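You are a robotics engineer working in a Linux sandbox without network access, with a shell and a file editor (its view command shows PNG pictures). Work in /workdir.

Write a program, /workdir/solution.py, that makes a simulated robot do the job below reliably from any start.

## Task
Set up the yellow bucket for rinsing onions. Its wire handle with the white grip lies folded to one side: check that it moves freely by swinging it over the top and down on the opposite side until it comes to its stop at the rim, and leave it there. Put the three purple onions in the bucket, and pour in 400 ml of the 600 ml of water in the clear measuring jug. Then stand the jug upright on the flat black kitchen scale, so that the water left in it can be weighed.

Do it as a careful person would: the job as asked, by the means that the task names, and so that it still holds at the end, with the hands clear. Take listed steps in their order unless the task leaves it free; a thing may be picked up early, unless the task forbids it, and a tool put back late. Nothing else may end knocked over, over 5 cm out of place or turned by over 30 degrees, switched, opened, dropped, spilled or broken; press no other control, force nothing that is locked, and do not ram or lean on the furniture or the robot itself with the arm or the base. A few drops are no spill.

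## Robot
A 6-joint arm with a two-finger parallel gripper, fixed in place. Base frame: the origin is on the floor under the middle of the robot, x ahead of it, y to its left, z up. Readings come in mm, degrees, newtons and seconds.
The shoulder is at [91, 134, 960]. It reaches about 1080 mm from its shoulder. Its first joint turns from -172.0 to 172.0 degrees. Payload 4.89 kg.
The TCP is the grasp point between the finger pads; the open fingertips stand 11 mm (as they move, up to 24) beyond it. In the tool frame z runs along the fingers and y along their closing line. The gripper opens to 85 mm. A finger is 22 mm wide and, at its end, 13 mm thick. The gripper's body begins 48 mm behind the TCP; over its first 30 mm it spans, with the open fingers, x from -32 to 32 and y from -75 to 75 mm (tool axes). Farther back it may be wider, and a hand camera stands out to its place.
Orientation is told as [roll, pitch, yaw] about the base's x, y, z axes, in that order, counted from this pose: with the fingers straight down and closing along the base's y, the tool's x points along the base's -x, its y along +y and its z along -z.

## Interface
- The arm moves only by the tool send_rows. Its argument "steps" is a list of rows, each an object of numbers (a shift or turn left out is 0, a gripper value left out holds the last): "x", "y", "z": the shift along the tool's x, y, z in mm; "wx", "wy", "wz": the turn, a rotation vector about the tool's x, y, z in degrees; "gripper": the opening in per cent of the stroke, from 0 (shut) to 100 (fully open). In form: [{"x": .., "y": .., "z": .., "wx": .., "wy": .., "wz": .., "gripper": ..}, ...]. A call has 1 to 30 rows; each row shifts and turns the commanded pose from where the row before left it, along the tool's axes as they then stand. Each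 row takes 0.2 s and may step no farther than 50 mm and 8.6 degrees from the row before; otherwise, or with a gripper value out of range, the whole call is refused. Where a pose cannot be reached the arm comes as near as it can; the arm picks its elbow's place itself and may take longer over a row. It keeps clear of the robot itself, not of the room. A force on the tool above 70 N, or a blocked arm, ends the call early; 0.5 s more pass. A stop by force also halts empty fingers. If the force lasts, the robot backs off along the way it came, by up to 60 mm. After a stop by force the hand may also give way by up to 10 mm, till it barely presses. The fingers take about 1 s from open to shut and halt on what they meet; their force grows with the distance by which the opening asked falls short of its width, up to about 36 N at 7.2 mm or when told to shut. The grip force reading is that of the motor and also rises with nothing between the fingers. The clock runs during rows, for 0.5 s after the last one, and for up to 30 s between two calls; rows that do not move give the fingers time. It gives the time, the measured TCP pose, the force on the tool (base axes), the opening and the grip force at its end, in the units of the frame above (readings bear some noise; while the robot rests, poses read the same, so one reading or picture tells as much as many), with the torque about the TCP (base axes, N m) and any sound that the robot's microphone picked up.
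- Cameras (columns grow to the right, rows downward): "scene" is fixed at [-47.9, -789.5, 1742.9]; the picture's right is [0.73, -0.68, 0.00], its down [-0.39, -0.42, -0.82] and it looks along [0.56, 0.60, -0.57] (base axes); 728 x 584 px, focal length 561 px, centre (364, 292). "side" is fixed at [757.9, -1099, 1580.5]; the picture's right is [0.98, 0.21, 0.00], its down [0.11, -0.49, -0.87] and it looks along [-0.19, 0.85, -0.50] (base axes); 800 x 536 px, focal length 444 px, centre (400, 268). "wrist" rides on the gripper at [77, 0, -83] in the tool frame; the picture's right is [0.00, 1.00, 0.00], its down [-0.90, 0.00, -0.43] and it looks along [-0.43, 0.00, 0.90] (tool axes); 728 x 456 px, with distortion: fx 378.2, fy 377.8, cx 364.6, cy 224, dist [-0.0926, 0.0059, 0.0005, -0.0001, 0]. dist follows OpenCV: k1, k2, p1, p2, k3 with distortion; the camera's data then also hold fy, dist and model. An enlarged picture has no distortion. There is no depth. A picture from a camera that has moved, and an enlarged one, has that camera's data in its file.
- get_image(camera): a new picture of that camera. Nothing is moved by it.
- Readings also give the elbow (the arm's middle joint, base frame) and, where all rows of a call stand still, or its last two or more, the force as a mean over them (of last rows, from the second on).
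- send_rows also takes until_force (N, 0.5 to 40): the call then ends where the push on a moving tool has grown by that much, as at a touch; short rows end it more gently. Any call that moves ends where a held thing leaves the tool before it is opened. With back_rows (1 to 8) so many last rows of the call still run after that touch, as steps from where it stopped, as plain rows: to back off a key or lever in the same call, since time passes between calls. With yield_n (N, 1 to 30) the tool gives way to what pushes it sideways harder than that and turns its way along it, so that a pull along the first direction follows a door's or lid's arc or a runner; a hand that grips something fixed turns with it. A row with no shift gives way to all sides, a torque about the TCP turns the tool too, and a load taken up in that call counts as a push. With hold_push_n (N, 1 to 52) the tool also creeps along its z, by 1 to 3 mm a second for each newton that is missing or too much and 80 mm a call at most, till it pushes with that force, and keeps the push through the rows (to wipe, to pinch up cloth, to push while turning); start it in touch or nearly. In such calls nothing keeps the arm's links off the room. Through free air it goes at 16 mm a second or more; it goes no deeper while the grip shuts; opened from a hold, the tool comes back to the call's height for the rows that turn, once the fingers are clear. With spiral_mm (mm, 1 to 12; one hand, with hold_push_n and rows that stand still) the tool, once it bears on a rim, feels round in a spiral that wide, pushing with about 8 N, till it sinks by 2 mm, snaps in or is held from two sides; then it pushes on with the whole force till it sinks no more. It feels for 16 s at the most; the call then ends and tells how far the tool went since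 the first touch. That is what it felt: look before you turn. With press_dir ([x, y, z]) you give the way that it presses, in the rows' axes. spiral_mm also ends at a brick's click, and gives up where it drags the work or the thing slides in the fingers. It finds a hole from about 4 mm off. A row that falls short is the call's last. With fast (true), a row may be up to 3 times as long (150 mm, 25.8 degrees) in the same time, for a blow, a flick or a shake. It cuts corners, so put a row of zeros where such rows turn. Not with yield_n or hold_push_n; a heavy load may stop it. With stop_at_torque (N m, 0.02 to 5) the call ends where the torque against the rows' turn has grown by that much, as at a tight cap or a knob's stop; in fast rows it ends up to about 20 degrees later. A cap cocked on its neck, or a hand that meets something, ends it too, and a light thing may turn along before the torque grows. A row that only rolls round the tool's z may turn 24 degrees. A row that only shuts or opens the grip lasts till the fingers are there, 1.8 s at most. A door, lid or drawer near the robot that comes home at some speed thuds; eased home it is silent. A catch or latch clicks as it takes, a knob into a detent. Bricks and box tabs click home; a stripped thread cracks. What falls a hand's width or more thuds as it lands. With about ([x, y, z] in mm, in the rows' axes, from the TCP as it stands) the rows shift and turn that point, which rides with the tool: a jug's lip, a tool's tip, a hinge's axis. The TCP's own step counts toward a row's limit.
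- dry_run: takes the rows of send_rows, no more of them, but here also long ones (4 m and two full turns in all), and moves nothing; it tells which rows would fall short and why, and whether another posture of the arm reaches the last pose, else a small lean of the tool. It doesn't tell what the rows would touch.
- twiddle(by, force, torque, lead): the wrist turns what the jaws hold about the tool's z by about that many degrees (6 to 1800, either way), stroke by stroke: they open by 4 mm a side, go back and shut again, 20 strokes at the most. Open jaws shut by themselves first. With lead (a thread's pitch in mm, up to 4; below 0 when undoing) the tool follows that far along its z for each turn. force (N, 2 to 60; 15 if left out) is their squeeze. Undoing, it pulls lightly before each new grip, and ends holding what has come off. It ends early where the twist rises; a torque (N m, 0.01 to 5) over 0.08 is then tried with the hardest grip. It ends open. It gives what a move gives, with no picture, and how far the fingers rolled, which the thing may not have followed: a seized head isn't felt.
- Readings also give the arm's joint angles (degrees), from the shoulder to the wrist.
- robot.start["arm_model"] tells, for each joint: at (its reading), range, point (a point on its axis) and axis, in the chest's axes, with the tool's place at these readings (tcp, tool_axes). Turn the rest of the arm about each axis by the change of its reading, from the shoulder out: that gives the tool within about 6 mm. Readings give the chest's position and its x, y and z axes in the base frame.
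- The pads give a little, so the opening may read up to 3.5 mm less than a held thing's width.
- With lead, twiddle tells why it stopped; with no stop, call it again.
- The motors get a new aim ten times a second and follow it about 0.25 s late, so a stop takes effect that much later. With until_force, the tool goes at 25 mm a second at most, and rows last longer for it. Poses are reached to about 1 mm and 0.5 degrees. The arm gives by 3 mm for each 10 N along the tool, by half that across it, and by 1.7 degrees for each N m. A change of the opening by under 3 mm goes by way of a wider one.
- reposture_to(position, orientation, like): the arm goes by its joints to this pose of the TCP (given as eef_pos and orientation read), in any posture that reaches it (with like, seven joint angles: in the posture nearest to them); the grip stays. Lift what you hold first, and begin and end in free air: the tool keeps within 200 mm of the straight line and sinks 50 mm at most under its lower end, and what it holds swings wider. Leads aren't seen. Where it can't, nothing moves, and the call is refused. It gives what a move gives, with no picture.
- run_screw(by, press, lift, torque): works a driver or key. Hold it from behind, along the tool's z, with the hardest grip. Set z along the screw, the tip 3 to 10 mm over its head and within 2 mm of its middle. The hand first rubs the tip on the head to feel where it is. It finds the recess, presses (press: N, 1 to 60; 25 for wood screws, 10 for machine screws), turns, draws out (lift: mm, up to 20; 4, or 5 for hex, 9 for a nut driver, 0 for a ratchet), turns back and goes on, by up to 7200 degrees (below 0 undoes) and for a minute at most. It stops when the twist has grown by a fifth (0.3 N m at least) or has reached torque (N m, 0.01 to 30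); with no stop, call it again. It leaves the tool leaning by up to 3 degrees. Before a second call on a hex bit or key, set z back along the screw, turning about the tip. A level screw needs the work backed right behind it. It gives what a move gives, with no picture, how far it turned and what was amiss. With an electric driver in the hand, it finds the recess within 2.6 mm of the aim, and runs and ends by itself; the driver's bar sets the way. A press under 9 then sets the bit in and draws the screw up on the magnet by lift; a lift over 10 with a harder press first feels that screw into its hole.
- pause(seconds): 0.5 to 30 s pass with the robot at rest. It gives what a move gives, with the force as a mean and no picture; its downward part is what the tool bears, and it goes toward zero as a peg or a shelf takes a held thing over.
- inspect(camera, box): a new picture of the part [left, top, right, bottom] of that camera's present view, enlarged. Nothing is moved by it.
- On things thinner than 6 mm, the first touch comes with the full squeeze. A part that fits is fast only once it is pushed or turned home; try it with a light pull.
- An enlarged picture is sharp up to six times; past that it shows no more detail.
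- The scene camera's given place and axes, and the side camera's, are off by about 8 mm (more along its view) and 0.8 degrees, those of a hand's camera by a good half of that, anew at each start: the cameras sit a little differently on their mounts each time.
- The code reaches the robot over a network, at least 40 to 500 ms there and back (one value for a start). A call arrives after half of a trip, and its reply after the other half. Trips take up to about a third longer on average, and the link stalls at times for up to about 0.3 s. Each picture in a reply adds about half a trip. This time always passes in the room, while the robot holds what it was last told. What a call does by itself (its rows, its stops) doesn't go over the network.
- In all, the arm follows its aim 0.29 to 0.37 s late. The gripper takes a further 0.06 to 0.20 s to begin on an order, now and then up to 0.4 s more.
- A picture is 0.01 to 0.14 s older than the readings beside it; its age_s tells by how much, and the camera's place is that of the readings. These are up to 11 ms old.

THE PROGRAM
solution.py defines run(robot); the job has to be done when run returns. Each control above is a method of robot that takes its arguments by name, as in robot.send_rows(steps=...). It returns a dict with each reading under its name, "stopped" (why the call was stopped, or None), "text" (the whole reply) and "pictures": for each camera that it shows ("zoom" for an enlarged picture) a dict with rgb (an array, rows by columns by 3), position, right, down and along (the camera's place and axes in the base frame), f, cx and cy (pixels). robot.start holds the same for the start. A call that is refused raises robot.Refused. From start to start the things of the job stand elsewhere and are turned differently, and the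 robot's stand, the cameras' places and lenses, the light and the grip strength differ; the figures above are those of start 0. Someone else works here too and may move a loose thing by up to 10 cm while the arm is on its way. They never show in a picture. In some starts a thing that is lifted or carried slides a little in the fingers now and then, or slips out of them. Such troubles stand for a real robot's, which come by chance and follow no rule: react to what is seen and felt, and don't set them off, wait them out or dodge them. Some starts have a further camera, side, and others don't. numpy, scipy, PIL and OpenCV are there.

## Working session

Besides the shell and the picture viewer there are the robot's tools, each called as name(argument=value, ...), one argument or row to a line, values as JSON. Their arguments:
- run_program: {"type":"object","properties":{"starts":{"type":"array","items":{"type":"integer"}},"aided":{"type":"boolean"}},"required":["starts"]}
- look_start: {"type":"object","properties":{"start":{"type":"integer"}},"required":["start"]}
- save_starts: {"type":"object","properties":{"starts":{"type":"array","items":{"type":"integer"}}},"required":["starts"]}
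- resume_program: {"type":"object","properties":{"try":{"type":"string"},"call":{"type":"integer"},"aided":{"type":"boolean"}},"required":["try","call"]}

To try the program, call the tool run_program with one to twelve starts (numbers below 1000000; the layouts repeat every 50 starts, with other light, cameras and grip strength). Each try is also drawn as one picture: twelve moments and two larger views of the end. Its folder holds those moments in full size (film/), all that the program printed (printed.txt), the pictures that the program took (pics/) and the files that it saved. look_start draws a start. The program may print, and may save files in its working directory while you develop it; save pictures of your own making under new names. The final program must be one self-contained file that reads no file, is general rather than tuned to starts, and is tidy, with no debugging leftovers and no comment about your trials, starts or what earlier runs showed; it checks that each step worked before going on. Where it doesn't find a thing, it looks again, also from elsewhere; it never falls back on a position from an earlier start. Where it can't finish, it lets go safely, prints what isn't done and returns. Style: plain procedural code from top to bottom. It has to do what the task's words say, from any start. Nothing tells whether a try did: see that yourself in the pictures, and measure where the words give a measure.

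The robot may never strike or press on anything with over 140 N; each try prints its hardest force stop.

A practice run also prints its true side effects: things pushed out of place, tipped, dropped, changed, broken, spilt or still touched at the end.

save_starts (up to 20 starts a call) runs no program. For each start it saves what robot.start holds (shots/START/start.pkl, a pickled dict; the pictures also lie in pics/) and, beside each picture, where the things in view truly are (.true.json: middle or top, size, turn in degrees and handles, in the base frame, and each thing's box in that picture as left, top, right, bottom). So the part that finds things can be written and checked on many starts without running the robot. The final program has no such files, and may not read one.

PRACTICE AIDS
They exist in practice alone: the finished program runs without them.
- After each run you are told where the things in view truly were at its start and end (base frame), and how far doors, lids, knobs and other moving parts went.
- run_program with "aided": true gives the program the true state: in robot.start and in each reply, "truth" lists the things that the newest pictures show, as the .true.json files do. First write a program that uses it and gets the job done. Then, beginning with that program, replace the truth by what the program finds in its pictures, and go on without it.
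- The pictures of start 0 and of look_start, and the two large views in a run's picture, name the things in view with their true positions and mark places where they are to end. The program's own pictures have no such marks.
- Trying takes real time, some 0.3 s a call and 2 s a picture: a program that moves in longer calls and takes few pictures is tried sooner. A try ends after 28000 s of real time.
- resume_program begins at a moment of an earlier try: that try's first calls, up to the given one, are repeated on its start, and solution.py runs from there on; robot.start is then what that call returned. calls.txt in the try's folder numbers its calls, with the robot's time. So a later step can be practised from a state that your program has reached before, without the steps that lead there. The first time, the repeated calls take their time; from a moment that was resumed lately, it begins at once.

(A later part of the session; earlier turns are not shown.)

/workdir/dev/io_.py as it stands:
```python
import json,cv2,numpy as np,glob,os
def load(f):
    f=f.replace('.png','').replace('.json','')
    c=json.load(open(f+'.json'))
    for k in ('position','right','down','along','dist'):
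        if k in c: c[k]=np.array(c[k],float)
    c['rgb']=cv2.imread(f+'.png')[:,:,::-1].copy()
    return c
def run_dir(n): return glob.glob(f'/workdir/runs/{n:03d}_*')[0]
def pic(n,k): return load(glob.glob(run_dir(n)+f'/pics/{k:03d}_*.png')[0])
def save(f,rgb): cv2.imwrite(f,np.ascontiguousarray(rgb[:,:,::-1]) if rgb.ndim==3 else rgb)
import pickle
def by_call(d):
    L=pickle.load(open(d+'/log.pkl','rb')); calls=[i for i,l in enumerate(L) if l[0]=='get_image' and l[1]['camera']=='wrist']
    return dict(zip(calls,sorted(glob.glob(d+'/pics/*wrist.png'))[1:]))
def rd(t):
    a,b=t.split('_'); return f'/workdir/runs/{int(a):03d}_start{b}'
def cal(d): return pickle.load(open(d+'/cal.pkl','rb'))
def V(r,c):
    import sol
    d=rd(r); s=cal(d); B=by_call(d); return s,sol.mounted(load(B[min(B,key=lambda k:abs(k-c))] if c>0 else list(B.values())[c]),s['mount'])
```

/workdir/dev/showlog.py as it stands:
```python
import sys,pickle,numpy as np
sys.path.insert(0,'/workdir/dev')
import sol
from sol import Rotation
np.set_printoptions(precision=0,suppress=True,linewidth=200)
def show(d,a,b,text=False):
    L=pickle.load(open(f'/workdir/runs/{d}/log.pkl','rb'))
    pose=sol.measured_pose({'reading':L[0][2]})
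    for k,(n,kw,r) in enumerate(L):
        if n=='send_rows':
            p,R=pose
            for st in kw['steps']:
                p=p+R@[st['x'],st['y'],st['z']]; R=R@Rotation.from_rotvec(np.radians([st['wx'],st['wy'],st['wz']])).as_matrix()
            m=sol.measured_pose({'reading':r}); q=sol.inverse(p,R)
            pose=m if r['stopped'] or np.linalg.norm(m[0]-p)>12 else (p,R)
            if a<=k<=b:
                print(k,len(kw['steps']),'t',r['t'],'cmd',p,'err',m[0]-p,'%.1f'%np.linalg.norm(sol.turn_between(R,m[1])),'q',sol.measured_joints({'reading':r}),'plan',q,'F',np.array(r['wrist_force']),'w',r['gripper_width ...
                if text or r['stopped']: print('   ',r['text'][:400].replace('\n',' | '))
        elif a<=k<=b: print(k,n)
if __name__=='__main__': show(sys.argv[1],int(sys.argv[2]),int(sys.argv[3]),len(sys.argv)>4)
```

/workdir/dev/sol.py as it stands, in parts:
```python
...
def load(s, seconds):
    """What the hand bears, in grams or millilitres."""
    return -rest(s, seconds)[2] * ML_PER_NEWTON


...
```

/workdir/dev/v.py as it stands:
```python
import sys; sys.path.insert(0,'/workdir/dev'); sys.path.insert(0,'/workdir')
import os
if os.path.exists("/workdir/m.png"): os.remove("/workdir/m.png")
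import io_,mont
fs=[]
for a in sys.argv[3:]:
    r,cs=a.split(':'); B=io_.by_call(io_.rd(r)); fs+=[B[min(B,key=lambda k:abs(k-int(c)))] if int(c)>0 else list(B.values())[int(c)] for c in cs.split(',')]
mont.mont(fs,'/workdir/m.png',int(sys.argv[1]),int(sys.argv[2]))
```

```bash
cd /workdir; python3 dev/v.py 3 600 058_523:105,111,121,124,127,133; for r in 058_start523:114:118 054_start523:114:118 038_start307:112:116 040_start328:121:125; do IFS=: read d a b <<< "$r"; echo $d; python3 dev/showlog.py $d $a $b t | cut -c1-420; done; python3 - <<'E'
import pickle
for d,k in (('058_start523',116),('054_start523',116),('038_start307',114),('040_start328',123)):
    L=pickle.load(open(f'/workdir/runs/{d}/log.pkl','rb')); print(d,[ (kk,v) for kk,v in L[k][2].items() if 'sound' in kk or 'heard' in kk], [l for l in L[k][2]['text'].split('\n') if 'thud' in l or 'sound' in l])
E
```

```text
058_start523
114 7 t 269.1 cmd [ 592. -256. 1037.] err [-2. -1. -0.] 0.5 q [ -39.   11.   94.  108.   89. -120.] plan [ -39.   11.   94.  108.   89. -120.] F [ 0.  1. -8.] w 4.0 None
    t: 269.1 | eef_pos: [590.4, -256.4, 1036.4] | orientation: [-2.7, 0.2, 80.6] | wrist_force: [0.5, 0.6, -7.5] | wrist_torque: [0.03, 0.39, 0.0] | gripper_width: 4.0 | gripper_force: 39.4 | joint angles: [-39.4, 11.3, 0.0, 93.9, 107.7, 88.8, -120.0] | elbow: [128.8, -50.4, 1376.7] | joints allow a turn about the tool's z of: [290.0, -50.0] | chest position: [0.2, -0.0, 960.2] | chest axes: [[1.0, 0.0, -0.0001], [0.
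115 pause
116 11 t 274.6 cmd [ 591. -256. 1200.] err [-0.  0. -2.] 0.3 q [ -39.   10.   72.   85.   89. -120.] plan [ -40.   10.   72.   84.   89. -120.] F [ 0. -0.  0.] w 0.2 stopped in row 11: the held thing left the tool; the commanded pose is now the measured one
    t: 274.6 | eef_pos: [590.4, -255.7, 1197.6] | orientation: [-3.0, 0.3, 80.6] | wrist_force: [0.1, -0.4, 0.1] | wrist_torque: [-0.03, -0.01, -0.01] | gripper_width: 0.2 | gripper_force: 32.0 | joint angles: [-39.4, 9.8, 0.0, 72.0, 84.6, 88.7, -120.0] | elbow: [122.7, -43.8, 1378.2] | joints allow a turn about the tool's z of: [290.0, -50.0] | chest position: [0.1, -0.0, 960.2] | chest axes: [[1.0, 0.0, 0.0], [0.0,
117 1 t 276.7 cmd [ 590. -256. 1198.] err [-0.  0.  0.] 0.0 q [ -39.   10.   72.   85.   89. -120.] plan [ -39.   10.   72.   85.   89. -120.] F [-0.  0.  0.] w 85.4 None
    t: 276.7 | eef_pos: [590.3, -255.7, 1197.6] | orientation: [-3.0, 0.3, 80.6] | wrist_force: [-0.5, 0.1, 0.0] | mean force: [0.11, -0.04, -0.07] | wrist_torque: [-0.01, -0.02, -0.03] | gripper_width: 85.4 | gripper_force: 0.0 | joint angles: [-39.4, 9.8, 0.0, 72.0, 84.6, 88.7, -120.0] | elbow: [122.7, -43.8, 1378.2] | joints allow a turn about the tool's z of: [290.0, -50.0] | chest position: [0.1, -0.0, 960.2] | 
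118 8 t 279.0 cmd [ 590. -256. 1308.] err [-1.  1. -0.] 0.0 q [ -39.   15.   49.   67.   89. -120.] plan [ -39.   15.   49.   66.   89. -120.] F [ 1. -0. -0.] w 85.4 None
    t: 279.0 | eef_pos: [589.8, -254.4, 1307.3] | orientation: [-3.0, 0.3, 80.6] | wrist_force: [0.7, -0.3, -0.1] | wrist_torque: [0.01, 0.0, -0.01] | gripper_width: 85.4 | gripper_force: 0.0 | joint angles: [-39.4, 14.7, 0.0, 49.1, 66.6, 88.7, -119.9] | elbow: [149.5, -62.2, 1370.1] | joints allow a turn about the tool's z of: [290.0, -50.0] | chest position: [0.1, -0.0, 960.2] | chest axes: [[1.0, 0.0, 0.0], [0.0, 
054_start523
114 7 t 259.4 cmd [ 572. -296. 1036.] err [-0. -1. -0.] 0.4 q [ -44.   12.   92.  105.   88. -157.] plan [ -44.   12.   92.  105.   88. -157.] F [-0. -1. -8.] w 49.0 None
    t: 259.4 | eef_pos: [571.8, -296.7, 1036.3] | orientation: [-2.0, -0.2, 112.9] | wrist_force: [-0.1, -0.6, -7.8] | wrist_torque: [-0.22, 0.53, 0.0] | gripper_width: 49.0 | gripper_force: 42.1 | joint angles: [-44.0, 12.5, 0.0, 91.9, 105.0, 88.1, -156.9] | elbow: [130.0, -57.2, 1373.2] | joints allow a turn about the tool's z of: [330.0, -10.0] | chest position: [0.2, -0.1, 960.2] | chest axes: [[1.0, 0.0, -0.0002
115 pause
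116 11 t 264.0 cmd [ 572. -295. 1198.] err [  1.  -1. -76.] 0.2 q [ -44.   11.   82.   93.   88. -157.] plan [ -44.   11.   70.   82.   88. -157.] F [-1. -1.  0.] w 0.0 stopped in row 8: the held thing left the tool; the commanded pose is now the measured one
    t: 264.0 | eef_pos: [572.5, -296.7, 1122.2] | orientation: [-2.5, 0.0, 112.8] | wrist_force: [-0.9, -0.8, 0.5] | wrist_torque: [-0.02, -0.06, 0.01] | gripper_width: 0.0 | gripper_force: 35.0 | joint angles: [-44.1, 10.7, 0.0, 81.5, 93.2, 87.7, -156.9] | elbow: [121.0, -50.4, 1378.6] | joints allow a turn about the tool's z of: [330.0, -10.0] | chest position: [-0.0, 0.1, 960.2] | chest axes: [[1.0, 0.0, 0.0002], 
117 1 t 266.1 cmd [ 572. -297. 1122.] err [0. 0. 0.] 0.0 q [ -44.   11.   82.   93.   88. -157.] plan [ -44.   11.   82.   93.   88. -157.] F [ 0. -0.  0.] w 85.3 None
    t: 266.1 | eef_pos: [572.5, -296.6, 1122.2] | orientation: [-2.5, 0.0, 112.8] | wrist_force: [0.0, -0.3, 0.0] | mean force: [0.12, 0.06, -0.06] | wrist_torque: [-0.01, -0.03, 0.01] | gripper_width: 85.3 | gripper_force: 0.1 | joint angles: [-44.1, 10.7, 0.0, 81.6, 93.2, 87.7, -156.9] | elbow: [120.9, -49.3, 1378.6] | joints allow a turn about the tool's z of: [330.0, -10.0] | chest position: [0.1, -0.0, 960.2] | 
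118 8 t 268.4 cmd [ 572. -297. 1232.] err [-1.  2. -0.] 0.0 q [ -44.   12.   64.   77.   88. -157.] plan [ -44.   12.   63.   77.   88. -157.] F [ 0. -1. -1.] w 85.3 None
    t: 268.4 | eef_pos: [571.8, -295.2, 1231.8] | orientation: [-2.5, 0.0, 112.8] | wrist_force: [0.3, -1.0, -0.7] | wrist_torque: [0.03, -0.02, 0.01] | gripper_width: 85.3 | gripper_force: 0.1 | joint angles: [-44.1, 12.1, 0.0, 63.7, 76.8, 87.7, -156.9] | elbow: [127.6, -57.2, 1379.2] | joints allow a turn about the tool's z of: [330.0, -10.0] | chest position: [0.1, -0.0, 960.2] | chest axes: [[1.0, 0.0, 0.0], [0.0
038_start307
112 7 t 262.4 cmd [ 623. -205. 1042.] err [ 4.  1. -4.] 0.3 q [-32.  14.  90. 105.  92. -30.] plan [-32.  14.  90. 105.  92. -30.] F [ 0.  0. -8.] w 48.7 None
    t: 262.4 | eef_pos: [627.1, -204.4, 1038.8] | orientation: [-2.2, 0.0, -2.3] | wrist_force: [0.0, 0.0, -7.6] | wrist_torque: [0.56, -0.01, -0.01] | gripper_width: 48.7 | gripper_force: 23.6 | joint angles: [-31.9, 14.2, 0.0, 89.6, 104.8, 91.9, -29.6] | elbow: [152.1, -47.8, 1372.4] | joints allow a turn about the tool's z of: [200.0, -140.0] | chest position: [0.1, -0.2, 960.0] | chest axes: [[1.0, 0.0, -0.0002],
113 pause
114 11 t 267.4 cmd [ 623. -204. 1204.] err [  4.   0. -52.] 0.1 q [-32.  13.  75.  89.  92. -29.] plan [-32.  13.  67.  81.  92. -30.] F [ 0. -1. -0.] w 0.1 stopped in row 9: the held thing left the tool; the commanded pose is now the measured one
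    t: 267.4 | eef_pos: [627.5, -204.0, 1151.4] | orientation: [-2.5, 0.1, -2.3] | wrist_force: [0.1, -1.0, -0.4] | wrist_torque: [0.01, -0.07, 0.01] | gripper_width: 0.1 | gripper_force: 19.5 | joint angles: [-31.7, 12.7, 0.0, 74.8, 88.7, 92.2, -29.4] | elbow: [144.8, -44.0, 1373.9] | joints allow a turn about the tool's z of: [200.0, -140.0] | chest position: [-0.1, -0.1, 960.0] | chest axes: [[1.0, 0.0, 0.0001], [
115 1 t 269.5 cmd [ 628. -204. 1151.] err [0. 0. 0.] 0.1 q [-32.  13.  75.  89.  92. -29.] plan [-32.  13.  75.  89.  92. -29.] F [-0.  2.  0.] w 85.1 None
    t: 269.5 | eef_pos: [627.6, -204.0, 1151.4] | orientation: [-2.5, 0.0, -2.3] | wrist_force: [-0.4, 1.6, 0.5] | mean force: [-0.02, -0.1, -0.01] | wrist_torque: [0.01, -0.02, -0.02] | gripper_width: 85.1 | gripper_force: 0.1 | joint angles: [-31.7, 12.7, 0.0, 74.9, 88.8, 92.2, -29.4] | elbow: [144.8, -44.0, 1373.9] | joints allow a turn about the tool's z of: [200.0, -140.0] | chest position: [0.0, -0.1, 960.0] | 
116 8 t 271.9 cmd [ 628. -204. 1261.] err [ 0. -1. -1.] 0.1 q [-32.  16.  55.  72.  92. -30.] plan [-32.  16.  54.  71.  92. -29.] F [-0. -0. -0.] w 85.1 None
    t: 271.9 | eef_pos: [628.0, -204.6, 1260.2] | orientation: [-2.5, 0.0, -2.3] | wrist_force: [-0.5, -0.4, -0.1] | wrist_torque: [0.0, 0.0, 0.01] | gripper_width: 85.1 | gripper_force: 0.1 | joint angles: [-31.7, 15.8, 0.0, 54.7, 71.7, 92.2, -29.5] | elbow: [161.5, -52.1, 1368.1] | joints allow a turn about the tool's z of: [200.0, -140.0] | chest position: [0.0, -0.1, 960.0] | chest axes: [[1.0, 0.0, 0.0], [0.0, 1
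040_start328
121 7 t 302.6 cmd [ 550. -200. 1037.] err [-1. -0.  0.] 0.1 q [ -38.    3.  103.  108.   89. -124.] plan [ -37.    3.  103.  108.   89. -124.] F [-0.  0. -8.] w 48.9 None
    t: 302.6 | eef_pos: [548.5, -199.9, 1037.4] | orientation: [-2.2, -0.1, 86.5] | wrist_force: [-0.2, 0.0, -7.5] | wrist_torque: [0.02, 0.57, -0.02] | gripper_width: 48.9 | gripper_force: 27.9 | joint angles: [-37.6, 3.3, 0.0, 102.7, 107.8, 88.7, -124.0] | elbow: [83.1, -9.7, 1384.8] | joints allow a turn about the tool's z of: [300.0, -50.0] | chest position: [-0.0, 0.1, 959.9] | chest axes: [[1.0, 0.0, -0.0002], 
122 pause
123 11 t 307.8 cmd [ 550. -200. 1198.] err [ -1.   1. -60.] 0.5 q [ -37.    1.   90.   94.   89. -124.] plan [ -38.    2.   80.   84.   89. -124.] F [-0.  0. -0.] w 0.0 stopped in row 9: the held thing left the tool; the commanded pose is now the measured one
    t: 307.8 | eef_pos: [548.6, -199.0, 1138.5] | orientation: [-2.5, 0.3, 86.5] | wrist_force: [-0.4, 0.0, -0.1] | wrist_torque: [0.01, -0.03, 0.0] | gripper_width: 0.0 | gripper_force: 23.1 | joint angles: [-37.4, 1.1, 0.0, 90.2, 93.5, 88.9, -123.9] | elbow: [71.3, 2.7, 1383.0] | joints allow a turn about the tool's z of: [300.0, -50.0] | chest position: [-0.3, 0.2, 959.9] | chest axes: [[1.0, 0.0, 0.0002], [0.0, 1
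124 1 t 310.0 cmd [ 549. -199. 1138.] err [0. 0. 0.] 0.1 q [ -37.    1.   90.   94.   89. -124.] plan [ -37.    1.   90.   93.   89. -124.] F [ 1. -0. -0.] w 85.5 None
    t: 310.0 | eef_pos: [548.8, -199.0, 1138.6] | orientation: [-2.5, 0.3, 86.6] | wrist_force: [0.6, -0.5, -0.3] | mean force: [-0.02, -0.01, -0.06] | wrist_torque: [-0.01, 0.02, 0.02] | gripper_width: 85.5 | gripper_force: 0.0 | joint angles: [-37.4, 1.0, 0.0, 90.2, 93.6, 88.9, -123.9] | elbow: [70.8, 2.7, 1385.2] | joints allow a turn about the tool's z of: [300.0, -50.0] | chest position: [-0.1, 0.1, 959.9] | che
125 8 t 312.4 cmd [ 549. -199. 1248.] err [-0. -1.  0.] 0.1 q [ -38.    3.   72.   77.   89. -124.] plan [ -37.    3.   72.   77.   89. -124.] F [ 1.  0. -1.] w 85.5 None
    t: 312.4 | eef_pos: [548.5, -199.9, 1248.8] | orientation: [-2.5, 0.4, 86.6] | wrist_force: [0.9, 0.1, -0.6] | wrist_torque: [0.02, 0.02, -0.03] | gripper_width: 85.5 | gripper_force: 0.0 | joint angles: [-37.5, 2.9, 0.0, 72.0, 77.2, 88.9, -124.0] | elbow: [81.2, -7.7, 1383.3] | joints allow a turn about the tool's z of: [300.0, -50.0] | chest position: [-0.1, 0.1, 959.9] | chest axes: [[1.0, 0.0, 0.0], [0.0, 1.0
058_start523 [] []
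054_start523 [] []
038_start307 [] []
040_start328 [] []
```

View /workdir/m.png

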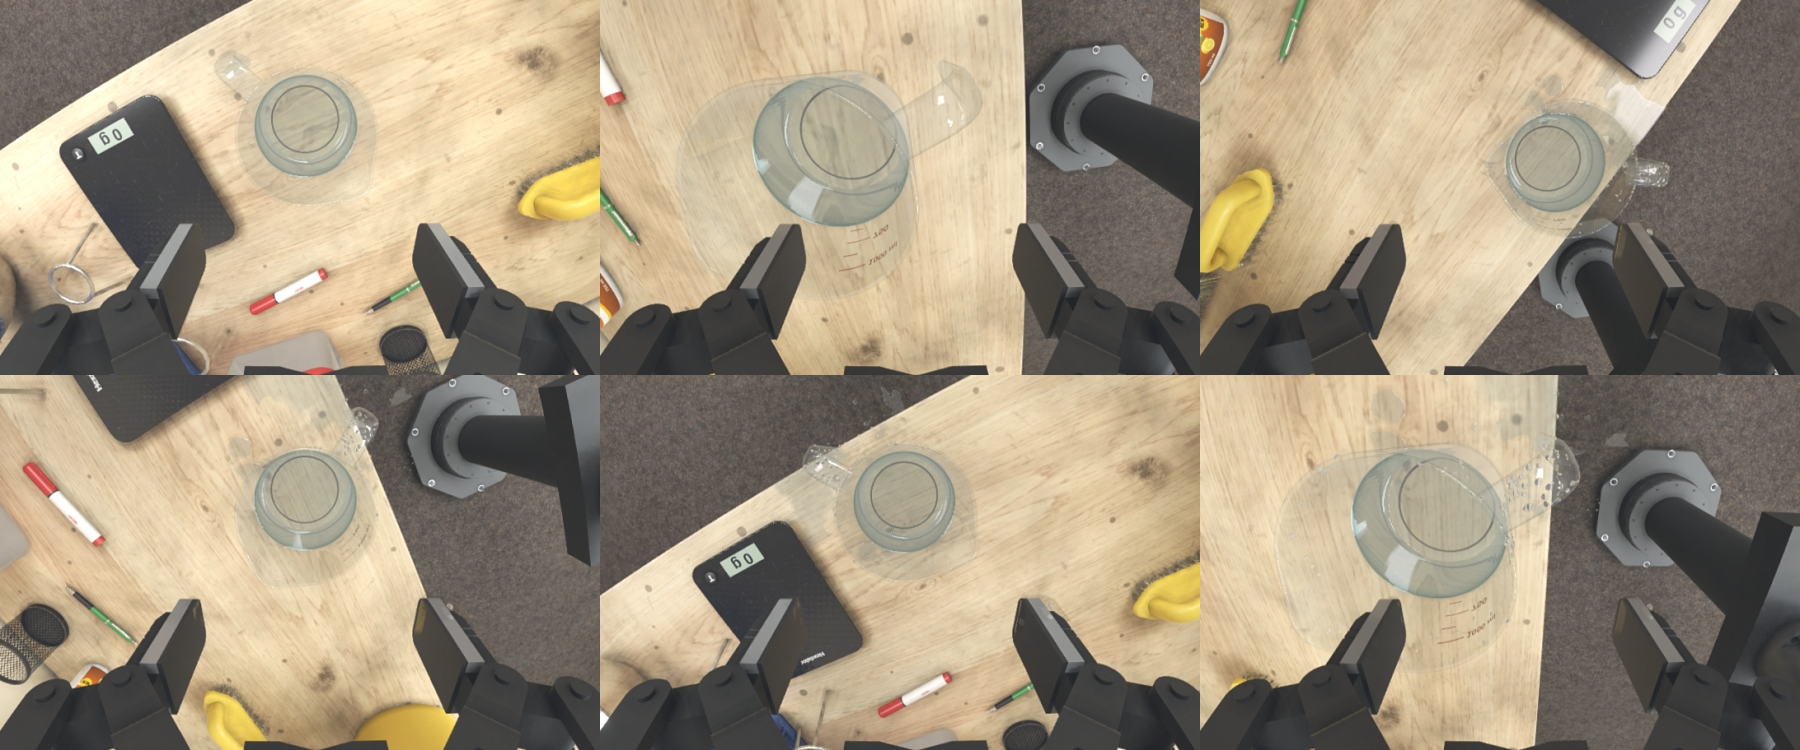

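```bash
cd /workdir; ls; ls src dev dev/src_052; cmp solution.py dev/final_053.py && echo same; wc -l solution.py; cat build.sh
```

```text
build.sh
dev
m.png
m0.png
m1.png
mont.py
pics
runs
shots
solution.py
src
start0
summ.py
summ2.py
dev:
aided1.py
aided2.py
aided3.py
aided4.py
allow.npy
b_pinch.py
cal5.npy
calib_all.py
clr.py
clr2.py
core0.py
dbg_b.py
dbg_b2.py
dbg_c.py
dbg_col.py
dbg_h.py
dbg_jug.py
dbg_jug2.py
dbg_jug3.py
dbg_o.py
dbg_o2.py
dbg_o3.py
dbg_s.py
e1.py
e2.py
e3.py
e4.py
e5.py
e6.py
e7.py
e8.py
e9.py
ends.py
final_045.py
final_053.py
good_037.py
good_041.py
good_052.py
held.py
inject.py
inject2.py
io_.py
kin.py
lastpics.py
lib.py
logwrap.py
mkexp.py
mkexp2.py
mv.py
n.sh
odd.sh
overlay.py
plan_all.py
plan_jug.py
plan_pour2.py
plan_sw.py
planswing.py
probe1.py
prof.py
replay.py
rimfit.py
routes.py
selfc.py
selfc2.py
selfc3.py
showlog.py
slice.py
slide2.py
slides.py
slides2.py
sol.py
sol_old.py
src_037
src_041
src_043
src_052
t_b.py
t_h.py
t_held.py
t_on.py
t_on2.py
t_wood.py
test_see.py
truthdata.py
tslide.py
v.py
vis0.py

dev/src_052:
10_head.py
20_arm.py
30_camera.py
35_bench.py
40_things.py
45_find.py
50_steps.py
60_steps.py
70_jug.py
90_run.py

src:
10_head.py
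20_arm.py
30_camera.py
35_bench.py
40_things.py
45_find.py
50_steps.py
60_steps.py
70_jug.py
90_run.py
same
1549 solution.py
cd /workdir; cat src/*.py > dev/sol.py; if [ "$1" = final ]; then cp dev/sol.py solution.py; else cat src/*.py dev/logwrap.py > solution.py; fi; python3 -m pyflakes dev/sol.py 2>/dev/null; python3 -c "import sys; sys.path.insert(0,'dev'); import sol"
```

```bash
cd /workdir; sed -n 1,420p solution.py
```

```text
"""Set up the bucket for rinsing onions: swing its handle over, put the onions in,
pour 400 ml from the jug and stand the jug on the scale.

Lengths are in mm, angles in degrees, forces in newtons, places in the base frame.
A pose is (position, axes), with the tool's x, y and z as the columns of axes.
All that is known about the robot and the bench is kept in one dict, s.
"""
import itertools

import cv2
import numpy as np
from scipy.optimize import least_squares
from scipy.spatial import cKDTree
from scipy.spatial.distance import cdist
from scipy.spatial.transform import Rotation

UP = np.array([0.0, 0.0, 1.0])

# The arm and its hand.
BASE, MAST = np.array([60.0, 0.0, 960.0]), np.array([-70.0, -185.0])
UPPER_ARM, FOREARM, WRIST_SIDE, WRIST_LINK, HAND = 425.0, 392.0, 134.0, 100.0, 242.1
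JOINT_RANGE = np.array([[-165, 165], [-90, 107], [12, 158], [-60, 267], [15, 165], [-171, 171]])
FINGERS_DOWN = np.diag([-1.0, 1.0, -1.0])
OPEN = 85.0
CAMERA_PLACE = np.array([77.0, 0.0, -83.0])

# The part of the bench that the arm can work on.
BENCH_MIDDLE, BENCH_HALF = np.array([730.0, -150.0]), np.array([360.0, 560.0])

# Two rounds of places (x, y, z, facing, lean) from which the hand's camera sees all of it.
ROUNDS = (((480, 120, 1390, 40, 0), (580, -360, 1290, 80, 10), (470, -150, 1390, 0, 0),
           (630, 40, 1330, -90, 0), (690, -170, 1250, -160, -10), (560, -330, 1250, -20, 5)),
          ((540, -480, 1270, -40, 10), (740, -230, 1250, 30, 20), (700, 20, 1290, 0, 15),
           (520, 230, 1390, 0, 0), (480, -100, 1330, -120, -10)))

# The bucket, measured from the middle of its foot.
BUCKET_HEIGHT, BUCKET_FOOT, BUCKET_RIM = 266.0, 100.0, 138.0
BUCKET_OUTLINE = np.array([(3, 103), (60, 109), (120, 116), (180, 123), (248, 138), (264, 138)], float)
SPOUT_JUT, SPOUT_SPREAD = 8.0, 14.0
HINGE_HEIGHT, GRIP_PLACE, GRIP_RADIUS = 246.0, np.array([146.0, 239.0]), 9.0

# The way of the fingertip that carries the handle's wire: its angle from upright, its distance
# from the middle of the hinge, the fingers' opening, and the lean that they should have.
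SWING = np.array([(52, 160, 85, 36), (76, 157, 85, 44), (104, 157, 85, 44), (104, 137, 85, 44),
                  (90, 134, 85, 44), (76, 136, 85, 44), (56, 137, 85, 44), (36, 137, 56, 38),
                  (20, 135, 30, 30), (4, 127, 18, 16), (-12, 127, 18, 0), (-38, 127, 18, -18),
                  (-56, 133, 56, -31), (-76, 141, 85, -44), (-89, 141, 85, -44), (-91, 158, 85, -44),
                  (-76, 160, 85, -44), (-52, 162, 85, -36)], float)
BESIDE, UNDER, LIFTED, OVER, DOWN, CLEAR = 2, 3, 6, 11, 14, 17

# The jug, measured from the middle of its foot.
JUG_HEIGHT, JUG_FOOT, JUG_RIM, JUG_LIP = 146.0, 52.0, 60.0, 71.0
JUG_RING, JUG_RING_HEIGHT, JUG_WATER, JUG_WATER_HEIGHT = 40.0, 23.0, 53.0, 79.0
JUG_REST, JUG_REST_HEIGHT, JUG_BAR, JUG_TAPER = 51.0, 30.0, 95.0, 2.3

# The fingers span the jug's handle, from its back to the inside of the rim, well above the water.
# The span narrows towards the top, so the fingers' gap tells how far the jug has slid down.
HOLD_OUT, HOLD_HEIGHT, HOLD_WIDTH, SLIDE_PER_GAP = 79.5, 116.0, 49.0, 15.0

# The scale; its pan lies off its middle, away from the display.
SCALE_HALF, SCALE_HEIGHT, PAN_OFFSET, DISPLAY_OFFSET = np.array([108.0, 84.0]), 19.0, 19.0, 85.0

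ONIONS, ONION_RADIUS = 3, 30.0
POUR_ML = 400.0
ENTRY_TILT, FIRST_TILT, LAST_TILT, ML_PER_DEGREE = 36, 56, 78, 27.0
ML_PER_NEWTON = 1000.0 / 9.81


class Unfinished(Exception):
    """The job cannot be carried on; the message says why."""


# ---------------------------------------------------------------- geometry of the arm

def unit(v):
    return np.asarray(v, float) / np.linalg.norm(v)


def heading(angle):
    return np.array([np.cos(np.radians(angle)), np.sin(np.radians(angle)), 0.0])


def bearing(v):
    return float(np.degrees(np.arctan2(v[1], v[0])))


def wrapped(angle):
    return (angle + 180.0) % 360.0 - 180.0


def flat_distance(a, b):
    return float(np.hypot(a[0] - b[0], a[1] - b[1]))


def about_x(angle):
    c, n = np.cos(np.radians(angle)), np.sin(np.radians(angle))
    return np.array([[1, 0, 0], [0, c, -n], [0, n, c]])


def about_y(angle):
    c, n = np.cos(np.radians(angle)), np.sin(np.radians(angle))
    return np.array([[c, 0, n], [0, 1, 0], [-n, 0, c]])


def about_z(angle):
    c, n = np.cos(np.radians(angle)), np.sin(np.radians(angle))
    return np.array([[c, -n, 0], [n, c, 0], [0, 0, 1]])


def turn_between(axes, other):
    """The rotation vector, in degrees and in the first axes, that leads to the other."""
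    return np.degrees(Rotation.from_matrix(axes.T @ other).as_rotvec())


def hand_axes(facing, lean=0.0):
    """Fingers down, leaning towards the bearing `facing`, the way that the camera looks."""
    return about_z(facing) @ about_y(-lean) @ FINGERS_DOWN


def forward(q):
    """The tool's pose and the corners of the arm at the joint angles q."""
    turn = about_z(q[0])
    side = turn[:, 1]
    shoulder = BASE + 138.0 * side
    elbow = shoulder + UPPER_ARM * (turn @ about_y(q[1]))[:, 2]
    inner_elbow = elbow - 131.0 * side
    wrist = inner_elbow + FOREARM * (turn @ about_y(q[1] + q[2]))[:, 2]
    outer_wrist = wrist + 127.0 * side
    link = turn @ about_y(q[1] + q[2] - q[3])
    root = outer_wrist + WRIST_LINK * link[:, 0]
    axes = link @ about_x(90.0 - q[4]) @ about_z(-q[5]) @ FINGERS_DOWN
    corners = np.array([shoulder, elbow, inner_elbow, wrist, outer_wrist, root])
    return root + HAND * axes[:, 2], axes, corners


def inverse(position, axes):
    """The joint angles for a pose, elbow up, or None where it is not well within reach."""
    root = position - HAND * axes[:, 2] - BASE
    away = np.hypot(root[0], root[1])
    if away < 2 * WRIST_SIDE:
        return None
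    first = bearing(root) - np.degrees(np.arcsin(WRIST_SIDE / away))
    hand = about_z(-first) @ axes @ FINGERS_DOWN
    pitch = np.degrees(np.arctan2(hand[0, 2], hand[2, 2]))
    sway = -np.degrees(np.arcsin(np.clip(hand[1, 2], -1, 1)))
    roll = -bearing((about_y(pitch) @ about_x(sway)).T @ hand[:, 0])
    x, _, z = about_z(-first) @ root - WRIST_LINK * about_y(pitch)[:, 0]
    cosine = (x * x + z * z - UPPER_ARM ** 2 - FOREARM ** 2) / (2 * UPPER_ARM * FOREARM)
    if abs(cosine) > 1:
        return None
    bend = np.arccos(cosine)
    lift = np.arctan2(x, z) - np.arctan2(FOREARM * np.sin(bend), UPPER_ARM + FOREARM * cosine)
    lift, bend = np.degrees([lift, bend])
    q = np.array([first, lift, bend, lift + bend - pitch, 90.0 - sway, roll])
    return q if np.all((q > JOINT_RANGE[:, 0]) & (q < JOINT_RANGE[:, 1])) and clears_own_body(q) else None


def joint_path(poses):
    """The joint angles along poses, or None if the arm cannot run through them in one go."""
    path = []
    for pose in poses:
        q = inverse(pose[0], pose[1])
        if q is None or (path and abs(q[5] - path[-1][5]) > 120):
            return None
        path.append(q)


# ---------------------------------------------------------------- room around the arm

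def hand_balls(opening, pads):
    """Balls (x, y, z, radius) in the tool frame that stand for the hand and its camera."""
    balls = [(0, 0, z, 40) for z in (-200, -160, -125, -88)]
    balls += [(82, 0, -96, 23), (55, 0, -114, 12), (-43, 0, -86, 17), (-43, 0, -110, 17)]
    for side in (-1, 1):
        pad = opening / 2 + 7
        balls += [(x, side * pad, z, 8) for x in (-5, 5) for z in (8, -4, -16) if pads]
        balls += [(0, side * (pad + 8), -40, 20), (0, side * (pad / 2 + 32), -62, 20),
                  (0, side * 56, -85, 20)]
    return np.array(balls, float)


def clears_own_body(q):
    """Whether the hand keeps off the forearm and the elbow off the mast; both take an arm folded far back."""
    if 60 < q[3] < 200 and q[1] > -8:
        return True
    (position, axes, corners), hand = forward(q), hand_balls(OPEN, True)
    gaps = cdist(position + hand[:, :3] @ axes.T, np.linspace(corners[2], corners[3], 25)) - hand[:, 3:]
    return gaps.min() > 54 and cdist(np.linspace(corners[1], corners[2], 5)[:, :2], [MAST]).min() > 115


def body_balls(q, opening, pads):
    """Middles and radii of the balls that stand for the whole arm at the joint angles q."""
    position, axes, corners = forward(q)
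    corners = np.vstack([corners, corners[1] + 48 * heading(q[0] + 90)])
    links = ((0, 1, 7, 62), (6, 2, 5, 66), (2, 3, 8, 50), (3, 4, 4, 48), (4, 5, 4, 48))
    middles = [np.linspace(corners[a], corners[b], count) for a, b, count, _ in links]
    radii = [np.full(count, radius) for _, _, count, radius in links]
    hand = hand_balls(opening, pads)
    return np.vstack(middles + [position + hand[:, :3] @ axes.T]), np.concatenate(radii + [hand[:, 3]])


def gap_to_bucket(points, bucket):
    """How far points are from the bucket's wall, its rim and the folded handle."""
    local = points - bucket['foot']
    section = np.stack([np.hypot(local[:, 0], local[:, 1]), local[:, 2]], 1)
    foot, top = np.array([BUCKET_FOOT - 3, 0]), np.array([BUCKET_RIM - 8, BUCKET_HEIGHT - 3])
    along = np.clip((section - foot) @ (top - foot) / np.sum((top - foot) ** 2), 0, 1)
    wall = np.linalg.norm(section - foot - along[:, None] * (top - foot), axis=1) - 3
    rim = np.linalg.norm(section - [BUCKET_RIM, BUCKET_HEIGHT - 16], axis=1) - 16
    return np.minimum(wall, rim)


def gap_to_post(points, foot, radius, height):
    """How far points are from an upright cylinder."""
    local = points - foot
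    out, above = np.hypot(local[:, 0], local[:, 1]) - radius, local[:, 2] - height
    return np.hypot(np.maximum(out, 0), np.maximum(above, 0)) + np.minimum(np.maximum(out, above), 0)


def clearance(s, q, opening=OPEN, ignore=None, pads=True):
    """The least gap between the arm, with what it holds, and the things on the bench."""
    middles, radii = body_balls(q, opening, pads)
    if s['held'] is not None:
        position, axes, _ = forward(q)
        middles = np.vstack([middles, position + s['held'][:, :3] @ axes.T])
        radii = np.concatenate([radii, s['held'][:, 3]])
    gaps = [np.full(len(radii), 200.0)]
    if s['bucket']:
        gaps.append(gap_to_bucket(middles, s['bucket']))
    if s['jug'] and s['jug'] is not ignore:
        foot, facing = s['jug']['foot'], s['jug']['facing']
        if facing is None:
            gaps.append(gap_to_post(middles, foot, JUG_BAR + 8, JUG_HEIGHT))
        else:
            for out, radius in ((0, JUG_RIM), (JUG_BAR - 14, 24), (20 - JUG_LIP, 20)):
                gaps.append(gap_to_post(middles, foot + out * heading(facing), radius, JUG_HEIGHT))
    for onion in s['onions']:
        if onion is not ignore:
            gaps.append(np.linalg.norm(middles - onion, axis=1) - ONION_RADIUS - 4)
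    if s['clutter'] is not None:
        gaps.append(s['clutter'].query(middles, distance_upper_bound=200)[0])
    return float(np.min(np.array(gaps) - radii))


# ---------------------------------------------------------------- moving

def measured_pose(s):
    reading = s['reading']
    turn = Rotation.from_euler('xyz', reading['orientation'], degrees=True).as_matrix()
    return np.array(reading['eef_pos'], float), turn @ FINGERS_DOWN


def measured_joints(s):
    return np.delete(np.array(s['reading']['joint angles'], float), 2)


def finger_gap(s):
    return s['reading']['gripper_width']


def follow(s, poses, **options):
    """Run through poses, one row each; a third entry is the opening. False if cut short."""
    position, axes = measured_pose(s)
    for first in range(0, len(poses), 30):
        rows = []
        for pose in poses[first:first + 30]:
            step = np.concatenate([axes.T @ (pose[0] - position), turn_between(axes, pose[1])])
            rows.append(dict(zip(('x', 'y', 'z', 'wx', 'wy', 'wz'), step.tolist())))
            if len(pose) > 2:
                rows[-1]['gripper'] = float(np.clip(100.0 * pose[2] / OPEN, 0, 100))
            position, axes = pose[:2]
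        s['reading'] = s['robot'].send_rows(steps=rows, **options)
        if s['reading']['stopped'] or np.linalg.norm(measured_pose(s)[0] - position) > 12:
            return False
    return True


def paced(pose_at, step, turn):
    """Rows along pose_at(0..1) that set off and end softly, each within step and turn."""
    shares = np.linspace(0, 1, 41)
    poses = [pose_at(share) for share in shares]
    lengths = [max(np.linalg.norm(b[0] - a[0]) / step, np.linalg.norm(turn_between(a[1], b[1])) / turn, 1e-6)
               for a, b in zip(poses, poses[1:])]
    done = np.concatenate([[0], np.cumsum(lengths)])
    for count in itertools.count(1):
        speeds = np.minimum(1, np.minimum(np.arange(1, count + 1), np.arange(count, 0, -1)) / 3)
        if speeds.sum() >= done[-1]:
            marks = np.cumsum(speeds) / speeds.sum() * done[-1]
            return [pose_at(share) for share in np.interp(marks, done, shares)]


def straight(start, end):
    """The straight way between two poses, as a function of the share that is covered."""
    turn = np.radians(turn_between(start[1], end[1]))
    return lambda share: (start[0] + share * (end[0] - start[0]),
                          start[1] @ Rotation.from_rotvec(share * turn).as_matrix())


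def move(s, position, axes=None, step=30.0, turn=6.0, **options):
    """Go straight to a pose. False if cut short."""
    start = measured_pose(s)
    end = (position, start[1] if axes is None else axes)
    return follow(s, paced(straight(start, end), step, turn), **options)


def set_fingers(s, opening):
    follow(s, [(*measured_pose(s), opening)])


def rest(s, seconds):
    """Stand still and give the mean force on the tool."""
    s['reading'] = s['robot'].pause(seconds=seconds)
    return np.array(s['reading']['mean force'])


def raised(s, q, height):
    """Joint angles with the fingers down at a height over the bench, above q or nearer in."""
    position = forward(q)[0]
    out = heading(bearing(position - BASE))
    for pull in range(0, 400, 20):
        place = np.array([position[0], position[1], s['bench'] + height]) - pull * out
        above = inverse(place, hand_axes(q[0]))
        if above is not None:
            return np.append(above[:5], q[5])
    return q


def travel(s, position, axes, step=44.0, turn=7.5):
    """Go to a pose by the joints, over the top of what is in the way. False if cut short."""
    start, end = measured_joints(s), inverse(position, axes)
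    if end is None:
        raise Unfinished('a place that the hand has to go to is out of reach')
    routes = [[start, end]]
    for height in (250, 340, 420):
        first, last = raised(s, start, height), raised(s, end, height)
        routes += [[start, last, end], [start, first, end], [start, first, last, end]]
    wanted = min(30.0, clearance(s, start) - 2, clearance(s, end) - 2)
    lowest = min(measured_pose(s)[0][2], position[2]) - 10
    best, best_gap = routes[0], -np.inf
    for route in routes:
        samples = np.vstack([np.linspace(a, b, 4 + int(np.abs(b - a) @ [1, 1, 0.7, 0.4, 0.4, 0.2]))
                             for a, b in zip(route, route[1:])])
        if min(forward(q)[0][2] for q in samples) < lowest:
            continue
        gap = min(clearance(s, q) for q in samples)
        if gap > best_gap:
            best, best_gap = route, gap
        if gap >= wanted:
            break
    poses = []
    for a, b in zip(best, best[1:]):
        poses += paced(lambda share: forward(a + share * (b - a))[:2], step, turn)
    return follow(s, poses[:-1] + [(position, axes)])


def rise(s, height=360.0):
    """Lift the hand, as straight as the arm's reach allows, to a height over the bench."""
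    position, axes = measured_pose(s)
    inwards = -heading(bearing(position - BASE))
    for lift in np.arange(s['bench'] + height - position[2], 0, -20):
        for pull in (0.0, 0.15, 0.3):
            goal = position + lift * (UP + pull * inwards)
            if inverse(goal, axes) is not None:
                return move(s, goal, step=20)
    return True


# ---------------------------------------------------------------- the hand's camera

def mounted(picture, mount):
    """A picture with its camera's pose corrected by the mount's shift and turn."""
    axes = np.stack([picture['right'], picture['down'], picture['along']], 1)
    return {'raw': picture, 'rgb': picture['rgb'], 'hidden': np.zeros(picture['rgb'].shape[:2], bool),
            'place': picture['position'] + axes @ mount[:3],
            'axes': axes @ Rotation.from_rotvec(np.radians(mount[3:6])).as_matrix(),
            'focal': np.array([picture['f'], picture.get('fy', picture['f'])]),
            'centre': np.array([picture['cx'], picture['cy']]) - 0.5,
            'dist': picture.get('dist', np.zeros(5))}


def distorted(view, xy):
    k1, k2, p1, p2, k3 = view['dist']
    x, y = xy[:, 0], xy[:, 1]
    r2 = x * x + y * y
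    scale = 1 + r2 * (k1 + r2 * (k2 + r2 * k3))
    return np.stack([x * scale + 2 * p1 * x * y + p2 * (r2 + 2 * x * x),
                     y * scale + 2 * p2 * x * y + p1 * (r2 + 2 * y * y)], 1)


def project(view, points):
    """The pixels of points; those behind the camera or far to its side land off the picture."""
    local = (np.reshape(points, (-1, 3)) - view['place']) @ view['axes']
    xy = local[:, :2] / np.maximum(local[:, 2:], 1e-3)
    beside = np.hypot(xy[:, 0], xy[:, 1]) > 1.5
    xy[beside] = 0
    pixels = view['centre'] + view['focal'] * distorted(view, xy)
    pixels[beside] = -1000
    return pixels.reshape(np.shape(points)[:-1] + (2,))


def in_picture(view, pixels):
    """Which pixels are clear of the picture's edges and of what the hand holds."""
    inside = np.all((pixels > 2) & (pixels < np.array(view['rgb'].shape[1::-1]) - 3), axis=-1)
    columns, rows = np.moveaxis(pixels * inside[..., None], -1, 0).astype(int)
    return inside & ~view['hidden'][rows, columns]


def in_sight(view, points):
    """Which points the picture shows, clear of the fingers too."""
    pixels = project(view, points)
    x, y = np.moveaxis((pixels - view['centre']) / view['focal'], -1, 0)
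    return in_picture(view, pixels) & ((y < 0.16) | (np.abs(x) < 0.3))


def rays(view, pixels):
    seen = (np.reshape(pixels, (-1, 2)) - view['centre']) / view['focal']
    xy = seen.copy()
    for _ in range(10):
        xy += seen - distorted(view, xy)
```

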